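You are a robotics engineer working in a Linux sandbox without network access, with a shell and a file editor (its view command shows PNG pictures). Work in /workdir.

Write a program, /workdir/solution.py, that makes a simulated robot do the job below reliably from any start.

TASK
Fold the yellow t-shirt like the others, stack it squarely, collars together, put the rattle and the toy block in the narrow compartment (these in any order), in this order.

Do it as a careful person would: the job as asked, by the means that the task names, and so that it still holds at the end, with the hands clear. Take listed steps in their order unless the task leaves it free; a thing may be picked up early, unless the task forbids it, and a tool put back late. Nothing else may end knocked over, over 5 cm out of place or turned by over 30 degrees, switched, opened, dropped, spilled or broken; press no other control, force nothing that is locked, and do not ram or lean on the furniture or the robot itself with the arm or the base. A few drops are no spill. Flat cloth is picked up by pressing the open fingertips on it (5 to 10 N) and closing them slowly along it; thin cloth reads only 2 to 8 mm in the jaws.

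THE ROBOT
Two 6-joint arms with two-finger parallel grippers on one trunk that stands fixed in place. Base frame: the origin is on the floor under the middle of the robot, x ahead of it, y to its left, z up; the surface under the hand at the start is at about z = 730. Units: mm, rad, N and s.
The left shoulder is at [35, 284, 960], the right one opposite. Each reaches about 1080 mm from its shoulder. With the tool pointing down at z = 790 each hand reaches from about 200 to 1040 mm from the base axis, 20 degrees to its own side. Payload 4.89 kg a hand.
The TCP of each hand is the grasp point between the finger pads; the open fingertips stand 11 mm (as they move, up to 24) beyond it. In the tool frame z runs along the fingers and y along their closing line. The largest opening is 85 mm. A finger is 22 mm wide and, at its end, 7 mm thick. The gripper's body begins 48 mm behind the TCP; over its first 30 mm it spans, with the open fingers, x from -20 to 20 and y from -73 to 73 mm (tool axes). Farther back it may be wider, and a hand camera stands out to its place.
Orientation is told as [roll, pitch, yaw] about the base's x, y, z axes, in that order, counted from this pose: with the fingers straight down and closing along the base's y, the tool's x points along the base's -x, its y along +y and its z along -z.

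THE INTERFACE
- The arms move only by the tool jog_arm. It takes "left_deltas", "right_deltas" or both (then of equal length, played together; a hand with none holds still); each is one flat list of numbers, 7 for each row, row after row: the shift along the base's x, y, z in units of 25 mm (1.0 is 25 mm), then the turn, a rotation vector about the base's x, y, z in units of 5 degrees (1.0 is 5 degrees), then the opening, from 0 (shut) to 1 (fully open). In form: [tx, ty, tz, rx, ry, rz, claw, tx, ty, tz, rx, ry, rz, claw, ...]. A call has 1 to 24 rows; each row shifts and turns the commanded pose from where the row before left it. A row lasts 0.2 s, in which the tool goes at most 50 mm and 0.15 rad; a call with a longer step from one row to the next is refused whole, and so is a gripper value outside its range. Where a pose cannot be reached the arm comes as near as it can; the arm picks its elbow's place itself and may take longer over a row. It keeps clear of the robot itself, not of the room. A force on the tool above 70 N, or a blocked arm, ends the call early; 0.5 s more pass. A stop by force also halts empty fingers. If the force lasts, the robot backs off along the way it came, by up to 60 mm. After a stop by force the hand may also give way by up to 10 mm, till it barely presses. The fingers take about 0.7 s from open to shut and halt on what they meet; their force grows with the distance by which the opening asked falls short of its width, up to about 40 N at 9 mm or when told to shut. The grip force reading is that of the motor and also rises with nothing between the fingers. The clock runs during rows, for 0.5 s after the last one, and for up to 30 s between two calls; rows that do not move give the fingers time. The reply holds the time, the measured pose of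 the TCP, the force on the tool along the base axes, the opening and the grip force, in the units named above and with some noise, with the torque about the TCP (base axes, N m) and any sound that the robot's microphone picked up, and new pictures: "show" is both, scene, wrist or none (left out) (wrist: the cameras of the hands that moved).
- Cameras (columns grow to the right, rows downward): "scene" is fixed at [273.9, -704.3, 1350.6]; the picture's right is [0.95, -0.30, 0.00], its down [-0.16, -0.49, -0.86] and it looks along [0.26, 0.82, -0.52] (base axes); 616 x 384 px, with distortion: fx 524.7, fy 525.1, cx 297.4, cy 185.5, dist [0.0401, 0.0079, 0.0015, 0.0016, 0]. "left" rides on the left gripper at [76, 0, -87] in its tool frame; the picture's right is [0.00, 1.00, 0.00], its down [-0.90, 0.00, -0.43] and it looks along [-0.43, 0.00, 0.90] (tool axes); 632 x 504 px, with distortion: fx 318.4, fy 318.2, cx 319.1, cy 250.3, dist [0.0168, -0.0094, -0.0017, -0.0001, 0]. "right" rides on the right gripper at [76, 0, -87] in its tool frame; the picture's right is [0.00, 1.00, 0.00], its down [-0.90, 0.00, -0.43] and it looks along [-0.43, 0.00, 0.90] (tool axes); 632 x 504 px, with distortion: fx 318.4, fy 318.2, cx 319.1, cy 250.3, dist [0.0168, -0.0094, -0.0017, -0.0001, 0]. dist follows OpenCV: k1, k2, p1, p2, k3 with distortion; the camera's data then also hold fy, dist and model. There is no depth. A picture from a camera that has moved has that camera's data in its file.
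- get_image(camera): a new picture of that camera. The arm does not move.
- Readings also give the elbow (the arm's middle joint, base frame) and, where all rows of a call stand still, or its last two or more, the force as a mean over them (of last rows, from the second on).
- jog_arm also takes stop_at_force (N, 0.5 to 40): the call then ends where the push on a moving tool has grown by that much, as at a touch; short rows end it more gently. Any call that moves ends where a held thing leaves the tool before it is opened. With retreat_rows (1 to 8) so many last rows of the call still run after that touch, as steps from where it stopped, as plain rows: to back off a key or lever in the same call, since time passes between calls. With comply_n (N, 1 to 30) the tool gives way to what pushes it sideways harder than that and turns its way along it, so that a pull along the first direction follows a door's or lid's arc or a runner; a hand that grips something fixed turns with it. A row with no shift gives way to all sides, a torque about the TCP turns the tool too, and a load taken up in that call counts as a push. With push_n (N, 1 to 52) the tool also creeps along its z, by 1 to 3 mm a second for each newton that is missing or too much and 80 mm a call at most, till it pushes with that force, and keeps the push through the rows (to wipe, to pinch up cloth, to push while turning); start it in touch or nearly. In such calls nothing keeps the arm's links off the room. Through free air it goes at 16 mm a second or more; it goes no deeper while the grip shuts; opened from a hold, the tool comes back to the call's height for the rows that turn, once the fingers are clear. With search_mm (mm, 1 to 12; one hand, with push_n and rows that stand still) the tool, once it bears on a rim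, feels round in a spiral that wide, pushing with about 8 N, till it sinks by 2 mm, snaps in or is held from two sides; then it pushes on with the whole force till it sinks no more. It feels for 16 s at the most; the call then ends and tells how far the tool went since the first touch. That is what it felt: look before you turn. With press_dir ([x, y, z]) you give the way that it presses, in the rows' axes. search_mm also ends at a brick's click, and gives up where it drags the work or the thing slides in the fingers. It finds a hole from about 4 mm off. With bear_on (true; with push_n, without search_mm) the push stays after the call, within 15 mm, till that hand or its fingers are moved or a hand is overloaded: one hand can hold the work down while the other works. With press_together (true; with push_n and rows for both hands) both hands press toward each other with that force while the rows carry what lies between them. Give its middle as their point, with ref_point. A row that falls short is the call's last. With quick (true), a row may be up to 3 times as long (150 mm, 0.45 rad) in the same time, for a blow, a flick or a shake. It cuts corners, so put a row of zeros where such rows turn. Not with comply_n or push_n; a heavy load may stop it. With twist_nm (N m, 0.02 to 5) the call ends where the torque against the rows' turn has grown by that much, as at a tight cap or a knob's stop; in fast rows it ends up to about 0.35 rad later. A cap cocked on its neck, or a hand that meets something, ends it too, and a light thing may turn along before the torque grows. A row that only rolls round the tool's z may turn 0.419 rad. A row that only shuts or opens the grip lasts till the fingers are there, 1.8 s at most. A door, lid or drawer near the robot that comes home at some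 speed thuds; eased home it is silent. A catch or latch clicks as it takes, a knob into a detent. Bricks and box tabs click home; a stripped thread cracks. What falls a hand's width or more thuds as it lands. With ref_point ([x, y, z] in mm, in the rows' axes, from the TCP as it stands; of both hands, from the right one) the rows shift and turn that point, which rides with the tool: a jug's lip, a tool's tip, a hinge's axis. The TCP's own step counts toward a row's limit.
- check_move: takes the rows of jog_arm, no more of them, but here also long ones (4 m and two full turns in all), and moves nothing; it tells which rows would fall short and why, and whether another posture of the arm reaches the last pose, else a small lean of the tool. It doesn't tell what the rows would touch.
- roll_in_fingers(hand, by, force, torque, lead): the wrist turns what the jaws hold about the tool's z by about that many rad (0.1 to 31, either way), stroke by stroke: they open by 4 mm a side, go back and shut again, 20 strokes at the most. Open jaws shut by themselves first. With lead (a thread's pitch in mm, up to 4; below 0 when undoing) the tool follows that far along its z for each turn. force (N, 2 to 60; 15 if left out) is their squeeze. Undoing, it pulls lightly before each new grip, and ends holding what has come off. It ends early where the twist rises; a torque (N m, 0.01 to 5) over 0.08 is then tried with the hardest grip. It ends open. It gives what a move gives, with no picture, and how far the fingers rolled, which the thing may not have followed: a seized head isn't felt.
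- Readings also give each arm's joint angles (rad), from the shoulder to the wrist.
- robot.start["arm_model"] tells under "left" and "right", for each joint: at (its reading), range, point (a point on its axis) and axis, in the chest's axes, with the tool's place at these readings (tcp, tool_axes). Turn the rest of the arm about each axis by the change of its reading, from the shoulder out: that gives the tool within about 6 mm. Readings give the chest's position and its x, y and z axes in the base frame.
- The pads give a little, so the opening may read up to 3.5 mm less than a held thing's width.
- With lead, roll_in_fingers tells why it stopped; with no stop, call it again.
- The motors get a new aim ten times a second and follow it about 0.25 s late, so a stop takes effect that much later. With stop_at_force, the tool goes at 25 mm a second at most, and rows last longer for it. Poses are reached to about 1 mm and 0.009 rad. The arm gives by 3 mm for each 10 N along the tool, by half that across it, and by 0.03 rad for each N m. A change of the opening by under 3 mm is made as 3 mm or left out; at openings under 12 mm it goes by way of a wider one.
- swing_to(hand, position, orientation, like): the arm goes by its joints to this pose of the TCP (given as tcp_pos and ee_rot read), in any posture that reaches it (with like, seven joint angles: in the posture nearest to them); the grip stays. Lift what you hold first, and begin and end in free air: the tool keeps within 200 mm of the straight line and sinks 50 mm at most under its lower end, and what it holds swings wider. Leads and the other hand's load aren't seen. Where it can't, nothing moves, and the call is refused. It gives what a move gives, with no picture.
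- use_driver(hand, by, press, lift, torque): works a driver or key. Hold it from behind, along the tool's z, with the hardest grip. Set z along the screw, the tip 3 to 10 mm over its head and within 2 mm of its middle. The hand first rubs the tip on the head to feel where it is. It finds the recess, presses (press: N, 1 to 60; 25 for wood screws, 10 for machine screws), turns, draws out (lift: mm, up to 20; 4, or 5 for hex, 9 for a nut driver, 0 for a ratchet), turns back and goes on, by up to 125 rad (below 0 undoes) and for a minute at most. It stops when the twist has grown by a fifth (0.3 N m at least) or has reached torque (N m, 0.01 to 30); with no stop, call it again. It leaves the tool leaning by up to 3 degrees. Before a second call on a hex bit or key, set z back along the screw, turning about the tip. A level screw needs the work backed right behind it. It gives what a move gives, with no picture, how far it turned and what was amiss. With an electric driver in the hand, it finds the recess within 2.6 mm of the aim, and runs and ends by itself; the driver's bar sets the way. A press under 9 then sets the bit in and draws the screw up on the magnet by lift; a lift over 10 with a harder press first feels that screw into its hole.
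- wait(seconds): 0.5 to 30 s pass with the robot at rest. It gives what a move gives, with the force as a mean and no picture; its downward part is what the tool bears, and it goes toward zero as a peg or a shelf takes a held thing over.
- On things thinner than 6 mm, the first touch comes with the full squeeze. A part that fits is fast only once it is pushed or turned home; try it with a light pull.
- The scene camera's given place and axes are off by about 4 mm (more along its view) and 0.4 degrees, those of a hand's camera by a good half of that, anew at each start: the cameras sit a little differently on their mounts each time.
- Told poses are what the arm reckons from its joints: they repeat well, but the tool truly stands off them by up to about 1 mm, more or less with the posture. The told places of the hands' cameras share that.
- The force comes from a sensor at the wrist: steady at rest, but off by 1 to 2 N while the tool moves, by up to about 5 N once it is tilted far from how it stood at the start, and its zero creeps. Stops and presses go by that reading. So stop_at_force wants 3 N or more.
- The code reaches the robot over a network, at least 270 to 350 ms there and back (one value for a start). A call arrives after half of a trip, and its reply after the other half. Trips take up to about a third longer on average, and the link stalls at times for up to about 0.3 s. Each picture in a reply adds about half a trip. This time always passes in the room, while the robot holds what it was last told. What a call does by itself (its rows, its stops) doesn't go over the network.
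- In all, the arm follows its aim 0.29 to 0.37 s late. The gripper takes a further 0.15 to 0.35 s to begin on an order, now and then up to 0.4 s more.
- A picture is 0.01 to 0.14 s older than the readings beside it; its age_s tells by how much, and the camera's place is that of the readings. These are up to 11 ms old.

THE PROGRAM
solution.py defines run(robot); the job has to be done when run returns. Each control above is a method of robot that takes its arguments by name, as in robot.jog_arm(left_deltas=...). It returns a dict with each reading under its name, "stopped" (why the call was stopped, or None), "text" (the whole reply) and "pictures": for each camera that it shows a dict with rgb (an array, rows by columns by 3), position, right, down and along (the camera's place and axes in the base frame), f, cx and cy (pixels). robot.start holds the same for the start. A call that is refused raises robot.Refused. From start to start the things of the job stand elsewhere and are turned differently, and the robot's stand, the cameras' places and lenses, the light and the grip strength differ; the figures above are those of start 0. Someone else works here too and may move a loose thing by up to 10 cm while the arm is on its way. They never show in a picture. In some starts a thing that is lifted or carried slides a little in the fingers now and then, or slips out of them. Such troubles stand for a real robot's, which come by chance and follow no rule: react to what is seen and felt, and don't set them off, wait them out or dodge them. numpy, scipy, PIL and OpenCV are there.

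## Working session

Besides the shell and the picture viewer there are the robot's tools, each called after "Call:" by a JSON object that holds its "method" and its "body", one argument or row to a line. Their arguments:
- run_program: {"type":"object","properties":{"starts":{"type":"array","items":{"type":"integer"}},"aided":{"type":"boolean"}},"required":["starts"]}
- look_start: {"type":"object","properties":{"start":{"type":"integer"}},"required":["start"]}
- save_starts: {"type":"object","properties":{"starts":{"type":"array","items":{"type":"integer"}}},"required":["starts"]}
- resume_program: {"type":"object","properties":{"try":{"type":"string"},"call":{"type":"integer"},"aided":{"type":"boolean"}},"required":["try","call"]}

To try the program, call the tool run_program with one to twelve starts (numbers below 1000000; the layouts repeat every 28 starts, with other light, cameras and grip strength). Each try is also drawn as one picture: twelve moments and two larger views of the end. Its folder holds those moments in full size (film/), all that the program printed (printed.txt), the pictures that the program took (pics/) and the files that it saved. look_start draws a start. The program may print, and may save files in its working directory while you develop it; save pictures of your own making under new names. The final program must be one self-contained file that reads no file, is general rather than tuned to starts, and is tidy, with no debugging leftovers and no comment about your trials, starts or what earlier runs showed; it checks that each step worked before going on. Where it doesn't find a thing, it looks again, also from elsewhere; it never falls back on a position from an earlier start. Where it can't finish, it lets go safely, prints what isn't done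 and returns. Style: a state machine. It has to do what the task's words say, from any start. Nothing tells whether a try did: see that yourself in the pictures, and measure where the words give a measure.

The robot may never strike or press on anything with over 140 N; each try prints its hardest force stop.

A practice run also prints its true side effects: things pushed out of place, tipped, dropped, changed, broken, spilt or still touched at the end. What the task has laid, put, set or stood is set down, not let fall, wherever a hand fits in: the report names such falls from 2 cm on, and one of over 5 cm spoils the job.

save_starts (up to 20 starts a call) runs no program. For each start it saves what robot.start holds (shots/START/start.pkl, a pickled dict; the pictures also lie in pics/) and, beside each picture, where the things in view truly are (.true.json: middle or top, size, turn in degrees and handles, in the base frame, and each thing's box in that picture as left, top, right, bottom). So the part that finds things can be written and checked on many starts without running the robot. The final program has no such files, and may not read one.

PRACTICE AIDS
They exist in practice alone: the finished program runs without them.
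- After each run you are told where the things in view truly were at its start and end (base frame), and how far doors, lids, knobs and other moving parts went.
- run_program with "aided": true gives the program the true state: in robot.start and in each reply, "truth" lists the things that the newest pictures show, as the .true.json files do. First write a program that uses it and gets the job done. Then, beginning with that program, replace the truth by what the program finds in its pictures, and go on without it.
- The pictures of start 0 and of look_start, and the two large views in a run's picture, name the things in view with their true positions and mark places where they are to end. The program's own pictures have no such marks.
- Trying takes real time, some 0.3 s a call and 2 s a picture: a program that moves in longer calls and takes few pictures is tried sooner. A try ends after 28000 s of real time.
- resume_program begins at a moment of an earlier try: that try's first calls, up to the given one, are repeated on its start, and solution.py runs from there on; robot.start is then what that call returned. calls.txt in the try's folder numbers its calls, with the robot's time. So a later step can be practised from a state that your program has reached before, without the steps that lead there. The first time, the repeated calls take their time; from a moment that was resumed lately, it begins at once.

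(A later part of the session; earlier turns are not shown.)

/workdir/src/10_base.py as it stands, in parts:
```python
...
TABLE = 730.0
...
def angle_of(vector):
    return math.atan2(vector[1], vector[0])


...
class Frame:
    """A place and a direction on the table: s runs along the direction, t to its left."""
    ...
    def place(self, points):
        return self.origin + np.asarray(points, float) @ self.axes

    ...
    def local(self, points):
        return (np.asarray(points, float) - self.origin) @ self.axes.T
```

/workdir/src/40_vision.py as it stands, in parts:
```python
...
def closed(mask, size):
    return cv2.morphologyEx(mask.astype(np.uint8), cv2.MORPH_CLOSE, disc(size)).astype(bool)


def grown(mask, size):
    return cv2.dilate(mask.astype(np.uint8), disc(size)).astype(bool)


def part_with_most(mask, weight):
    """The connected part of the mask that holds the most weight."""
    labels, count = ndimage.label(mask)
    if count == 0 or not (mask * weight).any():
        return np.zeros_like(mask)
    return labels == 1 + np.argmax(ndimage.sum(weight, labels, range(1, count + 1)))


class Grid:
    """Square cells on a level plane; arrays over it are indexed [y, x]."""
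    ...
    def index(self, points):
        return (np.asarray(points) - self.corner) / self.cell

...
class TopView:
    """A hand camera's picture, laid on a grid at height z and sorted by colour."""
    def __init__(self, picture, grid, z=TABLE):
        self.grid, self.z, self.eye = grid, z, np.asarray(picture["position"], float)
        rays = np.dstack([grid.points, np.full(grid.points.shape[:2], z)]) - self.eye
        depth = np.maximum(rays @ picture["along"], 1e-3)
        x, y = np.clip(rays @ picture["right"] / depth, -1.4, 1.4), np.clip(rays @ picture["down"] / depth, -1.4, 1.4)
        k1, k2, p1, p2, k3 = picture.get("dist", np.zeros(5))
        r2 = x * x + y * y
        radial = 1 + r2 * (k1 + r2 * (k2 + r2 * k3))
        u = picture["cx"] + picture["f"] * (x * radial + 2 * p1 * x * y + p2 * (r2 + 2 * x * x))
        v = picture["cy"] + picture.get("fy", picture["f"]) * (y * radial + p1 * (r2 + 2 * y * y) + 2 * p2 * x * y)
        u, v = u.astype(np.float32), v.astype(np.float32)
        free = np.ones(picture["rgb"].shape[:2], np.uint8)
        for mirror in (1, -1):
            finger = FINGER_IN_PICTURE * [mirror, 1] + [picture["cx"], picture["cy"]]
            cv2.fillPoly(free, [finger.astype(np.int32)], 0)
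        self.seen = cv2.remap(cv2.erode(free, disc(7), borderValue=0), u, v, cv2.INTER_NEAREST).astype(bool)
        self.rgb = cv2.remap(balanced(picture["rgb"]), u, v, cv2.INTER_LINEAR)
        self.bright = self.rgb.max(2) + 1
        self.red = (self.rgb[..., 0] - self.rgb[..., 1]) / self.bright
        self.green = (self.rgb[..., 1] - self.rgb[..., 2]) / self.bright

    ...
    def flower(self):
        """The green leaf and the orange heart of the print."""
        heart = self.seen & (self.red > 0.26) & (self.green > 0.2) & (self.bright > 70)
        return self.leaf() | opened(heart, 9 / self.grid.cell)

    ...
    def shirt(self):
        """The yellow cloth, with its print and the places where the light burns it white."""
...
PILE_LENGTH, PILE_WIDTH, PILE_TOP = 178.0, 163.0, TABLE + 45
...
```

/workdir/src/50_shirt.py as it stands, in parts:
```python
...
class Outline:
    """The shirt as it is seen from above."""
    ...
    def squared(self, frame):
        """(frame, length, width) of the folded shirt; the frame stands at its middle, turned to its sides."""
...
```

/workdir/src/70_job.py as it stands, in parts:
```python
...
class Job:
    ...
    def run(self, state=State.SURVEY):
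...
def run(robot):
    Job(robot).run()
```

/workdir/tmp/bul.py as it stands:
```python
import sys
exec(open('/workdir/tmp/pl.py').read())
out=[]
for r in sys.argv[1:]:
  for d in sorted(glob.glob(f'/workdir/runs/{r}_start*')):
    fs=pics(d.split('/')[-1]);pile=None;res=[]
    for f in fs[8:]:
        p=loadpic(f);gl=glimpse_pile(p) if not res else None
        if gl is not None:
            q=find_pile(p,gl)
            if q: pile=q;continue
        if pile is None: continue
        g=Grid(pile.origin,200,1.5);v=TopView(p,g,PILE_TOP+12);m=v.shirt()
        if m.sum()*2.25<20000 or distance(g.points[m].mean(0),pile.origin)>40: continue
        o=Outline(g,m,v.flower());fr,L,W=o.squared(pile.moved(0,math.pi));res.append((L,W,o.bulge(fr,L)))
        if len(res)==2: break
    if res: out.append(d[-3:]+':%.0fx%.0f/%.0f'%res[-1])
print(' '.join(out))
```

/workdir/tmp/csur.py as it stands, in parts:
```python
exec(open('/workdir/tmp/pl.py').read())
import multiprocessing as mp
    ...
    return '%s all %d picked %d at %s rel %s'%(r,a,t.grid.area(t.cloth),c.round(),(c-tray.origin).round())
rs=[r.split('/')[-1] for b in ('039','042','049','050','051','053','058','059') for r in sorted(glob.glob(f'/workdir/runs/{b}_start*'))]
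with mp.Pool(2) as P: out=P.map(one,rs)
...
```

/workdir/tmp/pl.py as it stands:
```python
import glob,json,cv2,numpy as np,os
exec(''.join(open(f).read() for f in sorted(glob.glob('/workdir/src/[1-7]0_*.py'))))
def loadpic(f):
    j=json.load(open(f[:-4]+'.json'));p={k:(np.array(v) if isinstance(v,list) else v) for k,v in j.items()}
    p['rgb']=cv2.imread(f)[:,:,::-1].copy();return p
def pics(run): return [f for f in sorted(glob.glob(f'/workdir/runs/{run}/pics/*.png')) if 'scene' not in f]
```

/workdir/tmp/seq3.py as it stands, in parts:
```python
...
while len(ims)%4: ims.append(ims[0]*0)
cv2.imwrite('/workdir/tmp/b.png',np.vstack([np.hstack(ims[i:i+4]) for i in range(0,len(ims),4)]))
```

Call:
{"method": "run_program", "body": {
  "starts": [637,639,640,641,642,643,644,645,646,647,648,649]
}}

```text
start 637: the program ran to its end; ended at 418 s after 151 calls; force stops 0; side effects: none; picture: runs/060_start637/film.png
truly, at the start (base frame, mm): baby t-shirt middle [517.0, -337.0, 753.0], its own corners (two of the hem, then the upper outer ends) [[565.0, -281.0, 765.0], [568.0, -433.0, 732.0], [420.0, -352.0, 731.0], [548.0, -262.0, 757.0]], the middle of its top edge [562.0, -270.0, 732.0], 25% lying open; rattle middle [804.0, 63.0, 748.0], turned -26.0 degrees; narrow compartment top [758.0, -215.0, 735.0], turned -77.0 degrees; toy block middle [940.0, 147.0, 750.0], turned 131.0 degrees; tealight holder middle [470.0, 650.0, 741.0], turned -90.0 degrees; folded baby t-shirt middle [798.0, -371.0, 765.0], turned -76.0 degrees; folded baby t-shirt middle [794.0, -363.0, 745.0], turned -78.0 degrees; gift tray middle [783.0, -322.0, 743.0], turned -77.0 degrees; walnut block middle [585.0, 608.0, 745.0], turned -90.0 degrees; napkin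 middle [513.0, 398.0, 748.0], its own corners [[538.0, 419.0, 731.0], [576.0, 353.0, 769.0], [511.0, 361.0, 781.0], [496.0, 487.0, 731.0]], 15% lying open; billy button flower middle [689.0, 573.0, 769.0], turned -90.0 degrees; pink spray rose middle [745.0, 603.0, 801.0], turned -90.0 degrees; boxwood sprig middle [743.0, 541.0, 798.0], turned -90.0 degrees; stem vase middle [690.0, 638.0, 770.0], turned -90.0 degrees; table number middle [745.0, 668.0, 788.0], turned -90.0 degrees; stem rack middle [715.0, 608.0, 745.0], turned -90.0 degrees
truly, at the end (base frame, mm): baby t-shirt middle [791.0, -373.0, 788.0], its own corners (two of the hem, then the upper outer ends) [[846.0, -326.0, 780.0], [853.0, -393.0, 787.0], [797.0, -341.0, 793.0], [812.0, -402.0, 789.0]], the middle of its top edge [883.0, -349.0, 776.0], 29% lying open; rattle middle [806.0, -207.0, 753.0], turned -76.0 degrees; narrow compartment top [758.0, -215.0, 735.0], turned -77.0 degrees; toy block middle [691.0, -232.0, 755.0], turned 104.0 degrees
The job is done.

start 639: the program ran to its end; ended at 503 s after 167 calls; force stops 0; side effects: none; picture: runs/060_start639/film.png
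truly, at the start (base frame, mm): baby t-shirt middle [526.0, -37.0, 753.0], its own corners (two of the hem, then the upper outer ends) [[571.0, 22.0, 765.0], [583.0, -129.0, 732.0], [431.0, -58.0, 731.0], [552.0, 40.0, 757.0]], the middle of its top edge [567.0, 33.0, 732.0], 25% lying open; rattle middle [912.0, 212.0, 748.0], turned 27.0 degrees; narrow compartment top [827.0, -11.0, 735.0], turned -92.0 degrees; toy block middle [824.0, 414.0, 750.0], turned 41.0 degrees; folded baby t-shirt middle [824.0, -172.0, 765.0], turned -91.0 degrees; folded baby t-shirt middle [820.0, -171.0, 745.0], turned -93.0 degrees; gift tray middle [823.0, -121.0, 743.0], turned -92.0 degrees; napkin middle [513.0, 598.0, 748.0], its own corners [[539.0, 619.0, 731.0], [576.0, 553.0, 769.0], [511.0, 561.0, 781.0], [496.0, 687.0, 731.0]], 15% lying open
truly, at the end (base frame, mm): baby t-shirt middle [805.0, -174.0, 788.0], its own corners (two of the hem, then the upper outer ends) [[875.0, -129.0, 779.0], [869.0, -210.0, 789.0], [811.0, -157.0, 786.0], [827.0, -214.0, 785.0]], the middle of its top edge [893.0, -185.0, 779.0], 29% lying open; rattle middle [870.0, -20.0, 753.0], turned -93.0 degrees; narrow compartment top [823.0, -14.0, 735.0], turned -93.0 degrees; toy block middle [754.0, -14.0, 755.0], turned -3.0 degrees; napkin middle [513.0, 598.0, 748.0], its own corners [[539.0, 619.0, 731.0], [576.0, 553.0, 769.0], [511.0, 561.0, 781.0], [496.0, 687.0, 731.0]], 15% lying open; tealight holder middle [470.0, 850.0, 741.0], turned -90.0 degrees; walnut block middle [585.0, 808.0, 745.0], turned -90.0 degrees
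The job is done.

start 640: the program ran to its end; ended at 439 s after 146 calls; force stops 0; side effects: none; picture: runs/060_start640/film.png
truly, at the start (base frame, mm): baby t-shirt middle [405.0, -134.0, 753.0], its own corners (two of the hem, then the upper outer ends) [[458.0, -83.0, 765.0], [448.0, -234.0, 732.0], [308.0, -141.0, 731.0], [442.0, -62.0, 757.0]], the middle of its top edge [456.0, -72.0, 732.0], 25% lying open; rattle middle [908.0, -41.0, 748.0], turned -11.0 degrees; narrow compartment top [659.0, -76.0, 735.0], turned -88.0 degrees; toy block middle [914.0, 68.0, 750.0], turned 15.0 degrees; folded baby t-shirt middle [666.0, -238.0, 765.0], turned -87.0 degrees; folded baby t-shirt middle [663.0, -234.0, 745.0], turned -90.0 degrees; gift tray middle [662.0, -186.0, 743.0], turned -88.0 degrees
truly, at the end (base frame, mm): baby t-shirt middle [663.0, -237.0, 788.0], its own corners (two of the hem, then the upper outer ends) [[734.0, -151.0, 772.0], [729.0, -287.0, 779.0], [689.0, -199.0, 792.0], [704.0, -280.0, 795.0]], the middle of its top edge [752.0, -236.0, 777.0], 29% lying open; rattle middle [707.0, -76.0, 753.0], turned 91.0 degrees; narrow compartment top [659.0, -76.0, 735.0], turned -88.0 degrees; toy block middle [595.0, -81.0, 755.0], turned 2.0 degrees; pink spray rose middle [645.0, 703.0, 801.0], turned -90.0 degrees; boxwood sprig middle [643.0, 641.0, 798.0], turned -90.0 degrees; stem rack middle [615.0, 708.0, 745.0], turned -90.0 degrees; folded baby t-shirt middle [666.0, -238.0, 765.0], turned -87.0 degrees; folded baby t-shirt middle [663.0, -234.0, 745.0], turned -90.0 degrees
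Setback in PUT_TOYS: the rattle was missed.
The job is done.

start 641: the program ran to its end; ended at 478 s after 167 calls; force stops 0; side effects: none; picture: runs/060_start641/film.png
truly, at the start (base frame, mm): baby t-shirt middle [508.0, -112.0, 753.0], its own corners (two of the hem, then the upper outer ends) [[550.0, -51.0, 765.0], [568.0, -202.0, 732.0], [414.0, -136.0, 731.0], [531.0, -34.0, 757.0]], the middle of its top edge [546.0, -41.0, 732.0], 25% lying open; rattle middle [891.0, 237.0, 748.0], turned -4.0 degrees; narrow compartment top [779.0, 10.0, 735.0], turned -88.0 degrees; toy block middle [791.0, 188.0, 750.0], turned -10.0 degrees; folded baby t-shirt middle [788.0, -151.0, 765.0], turned -87.0 degrees; folded baby t-shirt middle [785.0, -147.0, 745.0], turned -89.0 degrees; gift tray middle [783.0, -100.0, 743.0], turned -88.0 degrees; napkin middle [513.0, 598.0, 748.0], its own corners [[539.0, 619.0, 731.0], [576.0, 553.0, 769.0], [511.0, 561.0, 781.0], [496.0, 687.0, 731.0]], 15% lying open
truly, at the end (base frame, mm): baby t-shirt middle [786.0, -151.0, 787.0], its own corners (two of the hem, then the upper outer ends) [[850.0, -71.0, 770.0], [851.0, -200.0, 780.0], [806.0, -119.0, 794.0], [844.0, -129.0, 780.0]], the middle of its top edge [872.0, -164.0, 777.0], 32% lying open; rattle middle [820.0, 5.0, 753.0], turned 92.0 degrees; narrow compartment top [779.0, 6.0, 735.0], turned -88.0 degrees; toy block middle [711.0, 0.0, 755.0], turned -87.0 degrees; napkin middle [513.0, 598.0, 748.0], its own corners [[539.0, 619.0, 731.0], [576.0, 553.0, 769.0], [511.0, 561.0, 781.0], [496.0, 687.0, 731.0]], 15% lying open
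Setback in PUT_TOYS: the toy block was missed.
The job is done.

start 642: the program ran to its end; ended at 497 s after 166 calls; force stops 0; side effects: none; picture: runs/060_start642/film.png
truly, at the start (base frame, mm): baby t-shirt middle [493.0, -113.0, 753.0], its own corners (two of the hem, then the upper outer ends) [[541.0, -56.0, 765.0], [546.0, -208.0, 732.0], [398.0, -129.0, 731.0], [523.0, -37.0, 757.0]], the middle of its top edge [538.0, -46.0, 732.0], 25% lying open; rattle middle [820.0, 316.0, 748.0], turned -6.0 degrees; narrow compartment top [803.0, -51.0, 735.0], turned -79.0 degrees; toy block middle [974.0, 223.0, 750.0], turned 80.0 degrees; square plate middle [750.0, 590.0, 738.0], turned -90.0 degrees; napkin middle [513.0, 598.0, 748.0], its own corners [[539.0, 619.0, 731.0], [576.0, 553.0, 769.0], [511.0, 561.0, 781.0], [496.0, 687.0, 731.0]], 15% lying open; boxwood sprig middle [743.0, 740.0, 798.0], turned -90.0 degrees; folded baby t-shirt middle [836.0, -209.0, 765.0], turned -78.0 degrees; folded baby t-shirt middle [834.0, -201.0, 745.0], turned -80.0 degrees; gift tray middle [824.0, -159.0, 743.0], turned -79.0 degrees; billy button flower middle [690.0, 773.0, 769.0], turned -90.0 degrees; pink spray rose middle [745.0, 803.0, 801.0], turned -90.0 degrees
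truly, at the end (base frame, mm): baby t-shirt middle [831.0, -207.0, 787.0], its own corners (two of the hem, then the upper outer ends) [[881.0, -163.0, 780.0], [898.0, -234.0, 781.0], [847.0, -173.0, 794.0], [866.0, -242.0, 792.0]], the middle of its top edge [927.0, -194.0, 772.0], 29% lying open; rattle middle [853.0, -41.0, 753.0], turned -79.0 degrees; narrow compartment top [802.0, -49.0, 735.0], turned -79.0 degrees; toy block middle [737.0, -58.0, 755.0], turned 11.0 degrees; napkin middle [513.0, 598.0, 748.0], its own corners [[539.0, 619.0, 731.0], [576.0, 553.0, 769.0], [511.0, 561.0, 781.0], [496.0, 687.0, 731.0]], 15% lying open; tealight holder middle [470.0, 850.0, 741.0], turned -90.0 degrees; walnut block middle [585.0, 808.0, 745.0], turned -90.0 degrees
The job is done.

start 643: the program ran to its end; ended at 425 s after 160 calls; force stops 0; side effects: none; picture: runs/060_start643/film.png
truly, at the start (base frame, mm): baby t-shirt middle [411.0, 226.0, 753.0], its own corners (two of the hem, then the upper outer ends) [[465.0, 277.0, 765.0], [451.0, 126.0, 732.0], [313.0, 222.0, 731.0], [450.0, 298.0, 757.0]], the middle of its top edge [463.0, 288.0, 732.0], 25% lying open; rattle middle [708.0, 533.0, 748.0], turned -30.0 degrees; narrow compartment top [722.0, 319.0, 735.0], turned -104.0 degrees; toy block middle [807.0, 583.0, 750.0], turned 111.0 degrees; folded baby t-shirt middle [687.0, 162.0, 765.0], turned -103.0 degrees; folded baby t-shirt middle [683.0, 158.0, 745.0], turned -105.0 degrees; gift tray middle [696.0, 213.0, 743.0], turned -104.0 degrees
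truly, at the end (base frame, mm): baby t-shirt middle [673.0, 165.0, 788.0], its own corners (two of the hem, then the upper outer ends) [[761.0, 207.0, 777.0], [732.0, 104.0, 782.0], [695.0, 189.0, 792.0], [687.0, 119.0, 788.0]], the middle of its top edge [761.0, 150.0, 777.0], 28% lying open; rattle middle [766.0, 312.0, 753.0], turned 76.0 degrees; narrow compartment top [722.0, 320.0, 735.0], turned -103.0 degrees; toy block middle [657.0, 336.0, 755.0], turned 77.0 degrees; napkin middle [414.0, 898.0, 748.0], its own corners [[439.0, 919.0, 731.0], [476.0, 853.0, 769.0], [411.0, 861.0, 781.0], [396.0, 987.0, 731.0]], 15% lying open
Setback in PUT_TOYS: the toy block was missed.
The job is done.

start 644: the program ran to its end; ended at 458 s after 163 calls; force stops 0; side effects: none; picture: runs/060_start644/film.png
truly, at the start (base frame, mm): baby t-shirt middle [420.0, -149.0, 753.0], its own corners (two of the hem, then the upper outer ends) [[459.0, -86.0, 765.0], [486.0, -236.0, 732.0], [328.0, -180.0, 731.0], [439.0, -70.0, 757.0]], the middle of its top edge [454.0, -76.0, 732.0], 25% lying open; rattle middle [728.0, 197.0, 748.0], turned 7.0 degrees; narrow compartment top [717.0, -88.0, 735.0], turned -98.0 degrees; toy block middle [597.0, 210.0, 750.0], turned 83.0 degrees; folded baby t-shirt middle [696.0, -248.0, 765.0], turned -97.0 degrees; folded baby t-shirt middle [693.0, -250.0, 745.0], turned -100.0 degrees; gift tray middle [701.0, -196.0, 743.0], turned -98.0 degrees; napkin middle [413.0, 498.0, 748.0], its own corners [[439.0, 519.0, 731.0], [476.0, 453.0, 769.0], [411.0, 461.0, 781.0], [396.0, 587.0, 731.0]], 15% lying open; square plate middle [650.0, 490.0, 738.0], turned -90.0 degrees
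truly, at the end (base frame, mm): baby t-shirt middle [684.0, -243.0, 787.0], its own corners (two of the hem, then the upper outer ends) [[750.0, -226.0, 780.0], [757.0, -288.0, 781.0], [712.0, -207.0, 795.0], [702.0, -286.0, 786.0]], the middle of its top edge [771.0, -259.0, 777.0], 27% lying open; rattle middle [764.0, -93.0, 753.0], turned 81.0 degrees; narrow compartment top [718.0, -86.0, 735.0], turned -98.0 degrees; toy block middle [651.0, -77.0, 755.0], turned -8.0 degrees; tealight holder middle [370.0, 750.0, 741.0], turned -90.0 degrees; walnut block middle [485.0, 708.0, 745.0], turned -90.0 degrees; napkin middle [413.0, 498.0, 748.0], its own corners [[439.0, 519.0, 731.0], [476.0, 453.0, 769.0], [411.0, 461.0, 781.0], [396.0, 587.0, 731.0]], 15% lying open; billy button flower middle [590.0, 673.0, 769.0], turned -90.0 degrees; pink spray rose middle [645.0, 703.0, 801.0], turned -90.0 degrees; boxwood sprig middle [643.0, 640.0, 798.0], turned -90.0 degrees; stem vase middle [590.0, 738.0, 770.0], turned -90.0 degrees; stem rack middle [615.0, 708.0, 745.0], turned -90.0 degrees; folded baby t-shirt middle [697.0, -245.0, 765.0], turned -97.0 degrees; folded baby t-shirt middle [694.0, -248.0, 745.0], turned -100.0 degrees
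The job is done.

start 645: the program ran to its end; ended at 505 s after 167 calls; force stops 0; side effects: none; picture: runs/060_start645/film.png
truly, at the start (base frame, mm): baby t-shirt middle [628.0, -180.0, 753.0], its own corners (two of the hem, then the upper outer ends) [[680.0, -128.0, 765.0], [672.0, -279.0, 732.0], [531.0, -189.0, 731.0], [664.0, -107.0, 757.0]], the middle of its top edge [678.0, -117.0, 732.0], 25% lying open; rattle middle [1045.0, 66.0, 748.0], turned -5.0 degrees; narrow compartment top [864.0, 0.0, 735.0], turned -89.0 degrees; toy block middle [849.0, 222.0, 750.0], turned 108.0 degrees; napkin middle [613.0, 548.0, 748.0], its own corners [[639.0, 569.0, 731.0], [676.0, 503.0, 769.0], [611.0, 511.0, 781.0], [596.0, 637.0, 731.0]], 15% lying open
truly, at the end (base frame, mm): baby t-shirt middle [851.0, -157.0, 787.0], its own corners (two of the hem, then the upper outer ends) [[934.0, -118.0, 780.0], [927.0, -188.0, 783.0], [852.0, -118.0, 790.0], [869.0, -204.0, 789.0]], the middle of its top edge [942.0, -153.0, 777.0], 27% lying open; rattle middle [912.0, 3.0, 753.0], turned -90.0 degrees; narrow compartment top [862.0, 2.0, 735.0], turned -89.0 degrees; toy block middle [792.0, 2.0, 755.0], turned 92.0 degrees; napkin middle [613.0, 548.0, 748.0], its own corners [[639.0, 569.0, 731.0], [676.0, 503.0, 769.0], [611.0, 511.0, 781.0], [596.0, 637.0, 731.0]], 15% lying open
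The job is done.

start 646: the program ran to its end; ended at 416 s after 148 calls; force stops 0; side effects: none; picture: runs/060_start646/film.png
truly, at the start (base frame, mm): baby t-shirt middle [414.0, -217.0, 753.0], its own corners (two of the hem, then the upper outer ends) [[456.0, -157.0, 765.0], [474.0, -307.0, 732.0], [320.0, -242.0, 731.0], [437.0, -139.0, 757.0]], the middle of its top edge [452.0, -146.0, 732.0], 25% lying open; rattle middle [708.0, 54.0, 748.0], turned 21.0 degrees; narrow compartment top [714.0, -190.0, 735.0], turned -97.0 degrees; toy block middle [902.0, 224.0, 750.0], turned 135.0 degrees; folded baby t-shirt middle [696.0, -350.0, 765.0], turned -96.0 degrees; folded baby t-shirt middle [693.0, -352.0, 745.0], turned -99.0 degrees; gift tray middle [700.0, -299.0, 743.0], turned -97.0 degrees
truly, at the end (base frame, mm): baby t-shirt middle [694.0, -348.0, 787.0], its own corners (two of the hem, then the upper outer ends) [[772.0, -303.0, 784.0], [742.0, -385.0, 782.0], [746.0, -354.0, 787.0], [724.0, -380.0, 794.0]], the middle of its top edge [788.0, -341.0, 774.0], 31% lying open; rattle middle [764.0, -199.0, 753.0], turned -98.0 degrees; narrow compartment top [714.0, -190.0, 735.0], turned -97.0 degrees; toy block middle [648.0, -184.0, 755.0], turned 83.0 degrees; tealight holder middle [370.0, 750.0, 741.0], turned -90.0 degrees; walnut block middle [485.0, 708.0, 745.0], turned -90.0 degrees; napkin middle [413.0, 498.0, 748.0], its own corners [[438.0, 519.0, 731.0], [476.0, 453.0, 769.0], [411.0, 461.0, 781.0], [396.0, 587.0, 731.0]], 15% lying open; billy button flower middle [589.0, 673.0, 769.0], turned -90.0 degrees; pink spray rose middle [645.0, 703.0, 801.0], turned -90.0 degrees; boxwood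 sprig middle [643.0, 641.0, 798.0], turned -90.0 degrees; stem vase middle [590.0, 738.0, 770.0], turned -90.0 degrees; folded baby t-shirt middle [696.0, -350.0, 765.0], turned -96.0 degrees; folded baby t-shirt middle [693.0, -352.0, 745.0], turned -99.0 degrees; stem rack middle [615.0, 708.0, 745.0], turned -90.0 degrees; gift tray middle [700.0, -299.0, 743.0], turned -97.0 degrees
The job is done.

start 647: the program ran to its end; ended at 465 s after 156 calls; force stops 0; side effects: none; picture: runs/060_start647/film.png
truly, at the start (base frame, mm): baby t-shirt middle [574.0, -260.0, 753.0], its own corners (two of the hem, then the upper outer ends) [[626.0, -208.0, 765.0], [618.0, -360.0, 732.0], [477.0, -269.0, 731.0], [610.0, -187.0, 757.0]], the middle of its top edge [624.0, -197.0, 732.0], 25% lying open; rattle middle [896.0, 130.0, 748.0], turned -24.0 degrees; narrow compartment top [832.0, -116.0, 735.0], turned -83.0 degrees; toy block middle [733.0, 136.0, 750.0], turned -23.0 degrees; tealight holder middle [520.0, 700.0, 741.0], turned -90.0 degrees; napkin middle [563.0, 448.0, 748.0], its own corners [[589.0, 469.0, 731.0], [626.0, 403.0, 769.0], [561.0, 411.0, 781.0], [546.0, 537.0, 731.0]], 15% lying open; walnut block middle [635.0, 658.0, 745.0], turned -90.0 degrees; folded baby t-shirt middle [854.0, -276.0, 765.0], turned -82.0 degrees; folded baby t-shirt middle [851.0, -269.0, 745.0], turned -85.0 degrees; billy button flower middle [740.0, 623.0, 769.0], turned -90.0 degrees; gift tray middle [845.0, -225.0, 743.0], turned -83.0 degrees; stem vase middle [740.0, 688.0, 770.0], turned -90.0 degrees; boxwood sprig middle [793.0, 590.0, 798.0], turned -90.0 degrees; pink spray rose middle [795.0, 653.0, 801.0], turned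 -90.0 degrees
truly, at the end (base frame, mm): baby t-shirt middle [848.0, -278.0, 788.0], its own corners (two of the hem, then the upper outer ends) [[918.0, -241.0, 782.0], [925.0, -301.0, 787.0], [861.0, -234.0, 791.0], [880.0, -322.0, 785.0]], the middle of its top edge [938.0, -269.0, 777.0], 27% lying open; rattle middle [881.0, -112.0, 753.0], turned -97.0 degrees; narrow compartment top [833.0, -116.0, 735.0], turned -83.0 degrees; toy block middle [769.0, -125.0, 755.0], turned -83.0 degrees; walnut block middle [635.0, 658.0, 745.0], turned -90.0 degrees; napkin middle [563.0, 448.0, 748.0], its own corners [[589.0, 469.0, 731.0], [626.0, 403.0, 769.0], [561.0, 411.0, 781.0], [546.0, 537.0, 731.0]], 15% lying open
The job is done.

start 648: the program ran to its end; ended at 458 s after 154 calls; force stops 0; side effects: none; picture: runs/060_start648/film.png
truly, at the start (base frame, mm): baby t-shirt middle [518.0, -124.0, 753.0], its own corners (two of the hem, then the upper outer ends) [[574.0, -75.0, 765.0], [554.0, -226.0, 732.0], [420.0, -124.0, 731.0], [559.0, -54.0, 757.0]], the middle of its top edge [572.0, -64.0, 732.0], 25% lying open; rattle middle [905.0, 138.0, 748.0], turned -38.0 degrees; narrow compartment top [788.0, -45.0, 735.0], turned -84.0 degrees; toy block middle [760.0, 128.0, 750.0], turned 79.0 degrees; folded baby t-shirt middle [807.0, -205.0, 765.0], turned -83.0 degrees; folded baby t-shirt middle [805.0, -199.0, 745.0], turned -86.0 degrees; gift tray middle [799.0, -154.0, 743.0], turned -84.0 degrees
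truly, at the end (base frame, mm): baby t-shirt middle [811.0, -203.0, 787.0], its own corners (two of the hem, then the upper outer ends) [[874.0, -163.0, 779.0], [879.0, -252.0, 777.0], [838.0, -152.0, 798.0], [848.0, -245.0, 793.0]], the middle of its top edge [900.0, -196.0, 770.0], 27% lying open; rattle middle [841.0, -39.0, 753.0], turned -84.0 degrees; narrow compartment top [789.0, -44.0, 735.0], turned -83.0 degrees; toy block middle [725.0, -54.0, 755.0], turned 7.0 degrees; napkin middle [513.0, 598.0, 748.0], its own corners [[538.0, 619.0, 731.0], [576.0, 553.0, 769.0], [511.0, 561.0, 781.0], [496.0, 687.0, 731.0]], 15% lying open; tealight holder middle [470.0, 850.0, 741.0], turned -90.0 degrees; walnut block middle [585.0, 808.0, 745.0], turned -90.0 degrees
The job is done.

start 649: the program ran to its end; ended at 538 s after 207 calls; force stops 0; side effects: none; picture: runs/060_start649/film.png
truly, at the start (base frame, mm): baby t-shirt middle [553.0, -290.0, 753.0], its own corners (two of the hem, then the upper outer ends) [[606.0, -238.0, 765.0], [596.0, -389.0, 732.0], [456.0, -296.0, 731.0], [590.0, -217.0, 757.0]], the middle of its top edge [604.0, -227.0, 732.0], 25% lying open; rattle middle [981.0, 45.0, 748.0], turned -3.0 degrees; narrow compartment top [810.0, -156.0, 735.0], turned -76.0 degrees; toy block middle [802.0, 258.0, 750.0], turned -26.0 degrees; folded baby t-shirt middle [852.0, -312.0, 765.0], turned -74.0 degrees; folded baby t-shirt middle [849.0, -304.0, 745.0], turned -77.0 degrees; gift tray middle [837.0, -263.0, 743.0], turned -76.0 degrees; napkin middle [563.0, 448.0, 748.0], its own corners [[589.0, 469.0, 731.0], [626.0, 403.0, 769.0], [561.0, 411.0, 781.0], [546.0, 537.0, 731.0]], 15%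 lying open
truly, at the end (base frame, mm): baby t-shirt middle [834.0, -311.0, 787.0], its own corners (two of the hem, then the upper outer ends) [[897.0, -278.0, 788.0], [919.0, -328.0, 791.0], [860.0, -270.0, 792.0], [864.0, -341.0, 785.0]], the middle of its top edge [914.0, -284.0, 780.0], 28% lying open; rattle middle [851.0, -138.0, 749.0], turned 99.0 degrees; narrow compartment top [808.0, -155.0, 735.0], turned -76.0 degrees; toy block middle [742.0, -169.0, 755.0], turned -76.0 degrees; napkin middle [563.0, 448.0, 748.0], its own corners [[589.0, 469.0, 731.0], [626.0, 403.0, 769.0], [561.0, 411.0, 781.0], [546.0, 537.0, 731.0]], 15% lying open
Setback in PUT_TOYS: what was carried has slipped from the fingers.
The job is done.
```

```bash
cd /workdir && python3 tmp/fin.py 060 637:798,-371,-76 639:818,-175,-92 640:666,-238,-87 641:788,-155,-87 642:835,-207,-78 643:688,163,-102 644:697,-245,-97 645:867,-160,-88 646:696,-350,-96 647:855,-276,-82 648:809,-204,-82 649:850,-311,-74; python3 tmp/bul.py 060
```

```text
637 edges fold +3 collar +6 right -2 left +7  size 188 x 168
639 edges fold +9 collar -4 right +2 left +4  size 183 x 169
640 edges fold -4 collar +11 right +3 left +12  size 185 x 178
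641 edges fold +7 collar +3 right +9 left +23  size 187 x 196
642 edges fold +3 collar +6 right -0 left +8  size 187 x 170
643 edges fold +7 collar -7 right -1 left +8  size 178 x 170
644 edges fold +6 collar -4 right -3 left +6  size 180 x 166
645 edges fold +14 collar -12 right -6 left -1  size 180 x 157
646 edges fold -3 collar +11 right +4 left +4  size 186 x 171
647 edges fold +6 collar +5 right +0 left -9  size 188 x 155
648 edges fold -9 collar +7 right +3 left -5  size 176 x 161
649 edges fold +12 collar -10 right -3 left +10  size 180 x 170
637:187x158/3 639:186x168/8 640:188x171/8 641:187x189/5 642:187x159/4 643:180x159/4 644:179x155/5 645:179x152/1 646:185x170/6 647:187x154/5 648:181x156/5 649:181x164/6
```

View /workdir/tmp/a.png

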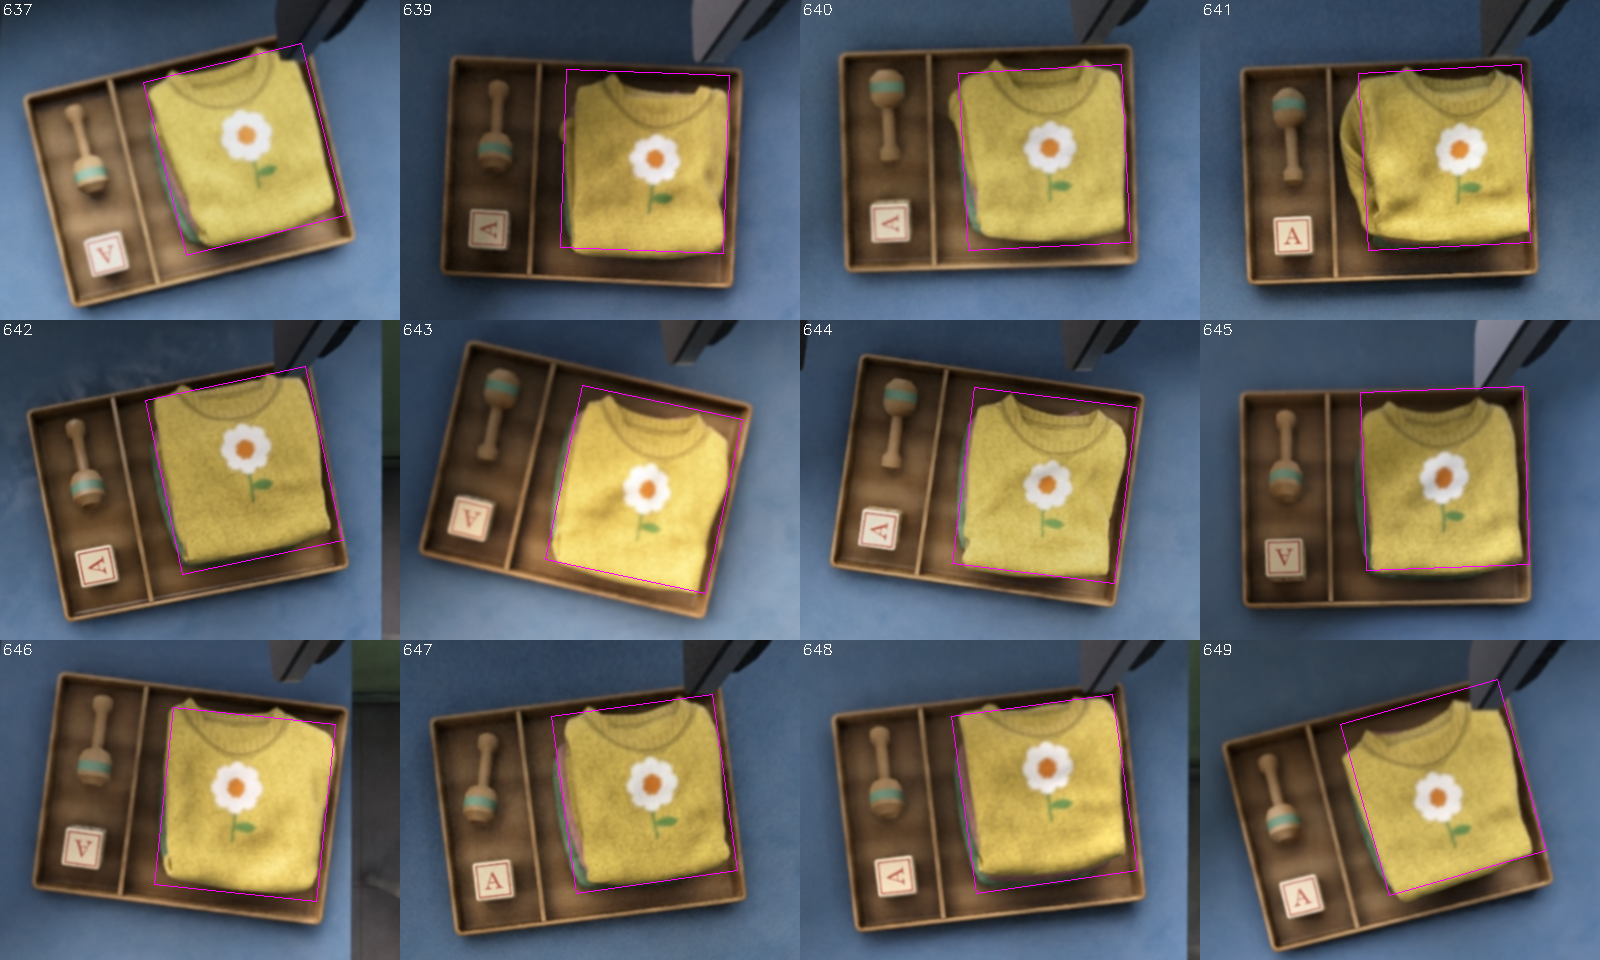

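```bash
cd /workdir && cat > tmp/seq4.py <<'E'
# seq4.py run... : strip, packet and stacked pictures
import sys
exec(open('/workdir/tmp/pl.py').read())
rows=[]
for r in sys.argv[1:]:
    seq=[]
    for f in pics(r):
        if int(f.split('/')[-1][:3])<40: continue
        p=loadpic(f);v=TopView(p,Grid((600,50),(450,650),4.0));m=v.shirt()
        if m.sum()<900 or (grown(m,5)&~v.seen).sum()>6 or p['position'][2]<1080: continue
        seq.append((f,p,v.grid.points[m].mean(0),m.sum()*16,(v.flower()&m).sum()))
    i=max(k for k,s in enumerate(seq) if 42000<s[3]<58000 and s[4]<3)
    ims=[]
    for k,z in ((i-2,3),(i-1,3),(i,5),(i+1,12),(i+3,PILE_TOP+12-TABLE)):
        f,p,c,a,_=seq[min(k,len(seq)-1)];c=p['position'][:2]+(c-p['position'][:2])*(p['position'][2]-TABLE-z)/(p['position'][2]-TABLE)
        v=TopView(p,Grid(c,(210,160),1.3),TABLE+z)
        im=np.ascontiguousarray(v.rgb.astype(np.uint8)[...,::-1].transpose(1,0,2)[::-1,::-1]);cv2.putText(im,r[-3:]+' '+f.split('/')[-1][:5],(2,12),0,0.42,(255,255,255),1);ims.append(im)
    rows.append(np.hstack(ims))
cv2.imwrite('/workdir/tmp/b.png',np.vstack(rows))
E
python3 tmp/seq4.py 060_start641 060_start640 059_start627 059_start633
```

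```text
(no output)
```

View /workdir/tmp/b.png

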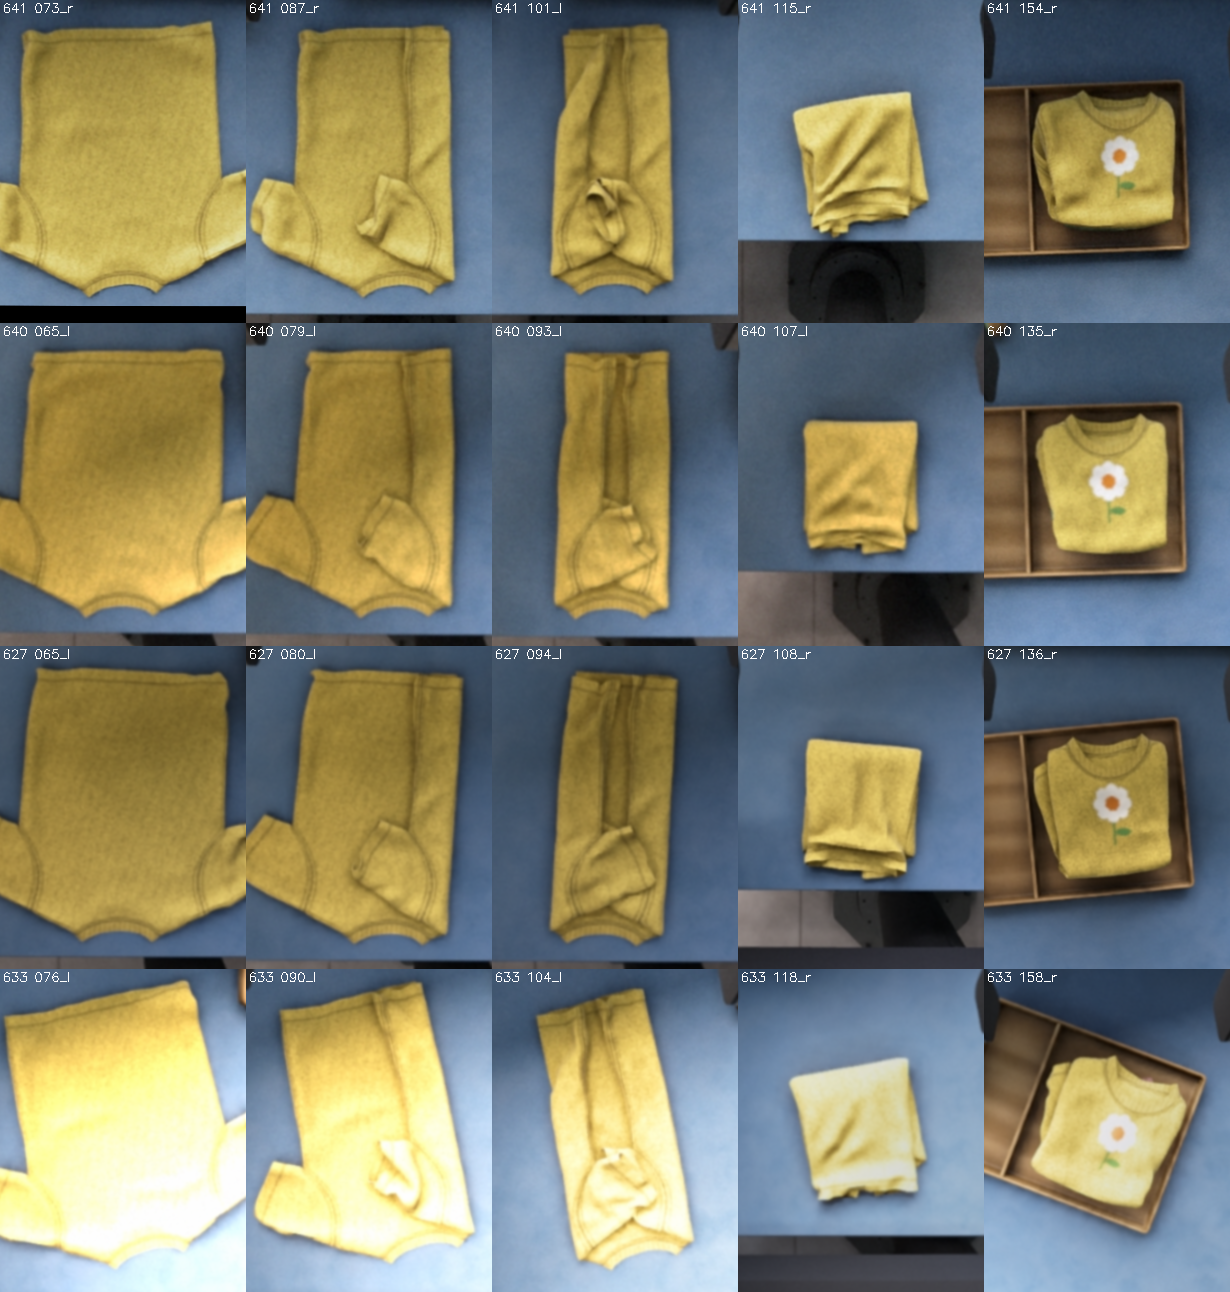

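```bash
cd /workdir && cat > tmp/seq5.py <<'E'
# seq5.py batch... : packet with the strip's outline
import sys
exec(open('/workdir/tmp/pl.py').read())
import multiprocessing as mp,pickle
cv2.setNumThreads(1)
def one(r):
    seq=[]
    for f in pics(r):
        if int(f.split('/')[-1][:3])<60: continue
        p=loadpic(f)
        if p['position'][2]<1080: continue
        v=TopView(p,Grid((600,50),(450,650),4.0));m=v.shirt()
        if m.sum()<900 or (grown(m,5)&~v.seen).sum()>6: continue
        seq.append((f,p,v.grid.points[m].mean(0),m.sum()*16,(v.flower()&m).sum()))
    ks=[k for k,s in enumerate(seq) if 42000<s[3]<58000 and s[4]<3]
    if not ks: return None
    i=max(ks)
    def ol(k,z):
        g=Grid(seq[k][2],300,1.5);w=TopView(seq[k][1],g,TABLE+z);m=w.shirt();return Outline(g,part_with_most(closed(m,5),m),w.flower())
    so=ol(i,3);pts=so.points-so.centre;u=np.linalg.svd(pts[::20],full_matrices=False)[2][0];u*=np.sign(u[0])
    strip,L,W=so.squared(Frame(*so.centre,angle_of(u)))
    po=ol(i+1,12)
    g=Grid((-85,0),(115,105),1.0);g2=Grid((-85,0),(115,105),1.0);g2.points=strip.place(g.points)
    v=TopView(seq[i+1][1],g2,TABLE+12);im=v.rgb.astype(np.uint8)[...,::-1].copy()
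    loc=strip.local(so.rim)
    for q in g.index(loc[::2]).round().astype(int): cv2.circle(im,tuple(map(int,q)),0,(255,0,255))
    for q in g.index(loc[::2]*[-1,1]).round().astype(int): cv2.circle(im,tuple(map(int,q)),0,(0,0,255))
    im=np.ascontiguousarray(im.transpose(1,0,2)[::-1,::-1]);cv2.putText(im,r[-3:]+' %s%s y%d a%d'%(seq[i][0][-9:-4].strip('_')[0],seq[i+1][0][-9:-4].strip('_')[0],strip.origin[1],np.degrees(strip.angle)),(2,12),0,0.42,(255,255,255),1)
    return im
rs=[r.split('/')[-1] for b in sys.argv[1:] for r in sorted(glob.glob(f'/workdir/runs/{b}_start*'))]
with mp.Pool(2) as P: ims=[x for x in P.map(one,rs) if x is not None]
while len(ims)%7: ims.append(ims[0]*0)
cv2.imwrite('/workdir/tmp/b.png',np.vstack([np.hstack(ims[i:i+7]) for i in range(0,len(ims),7)]))
E
timeout 560 python3 tmp/seq5.py 058 059 060
```

```text
(no output)
```

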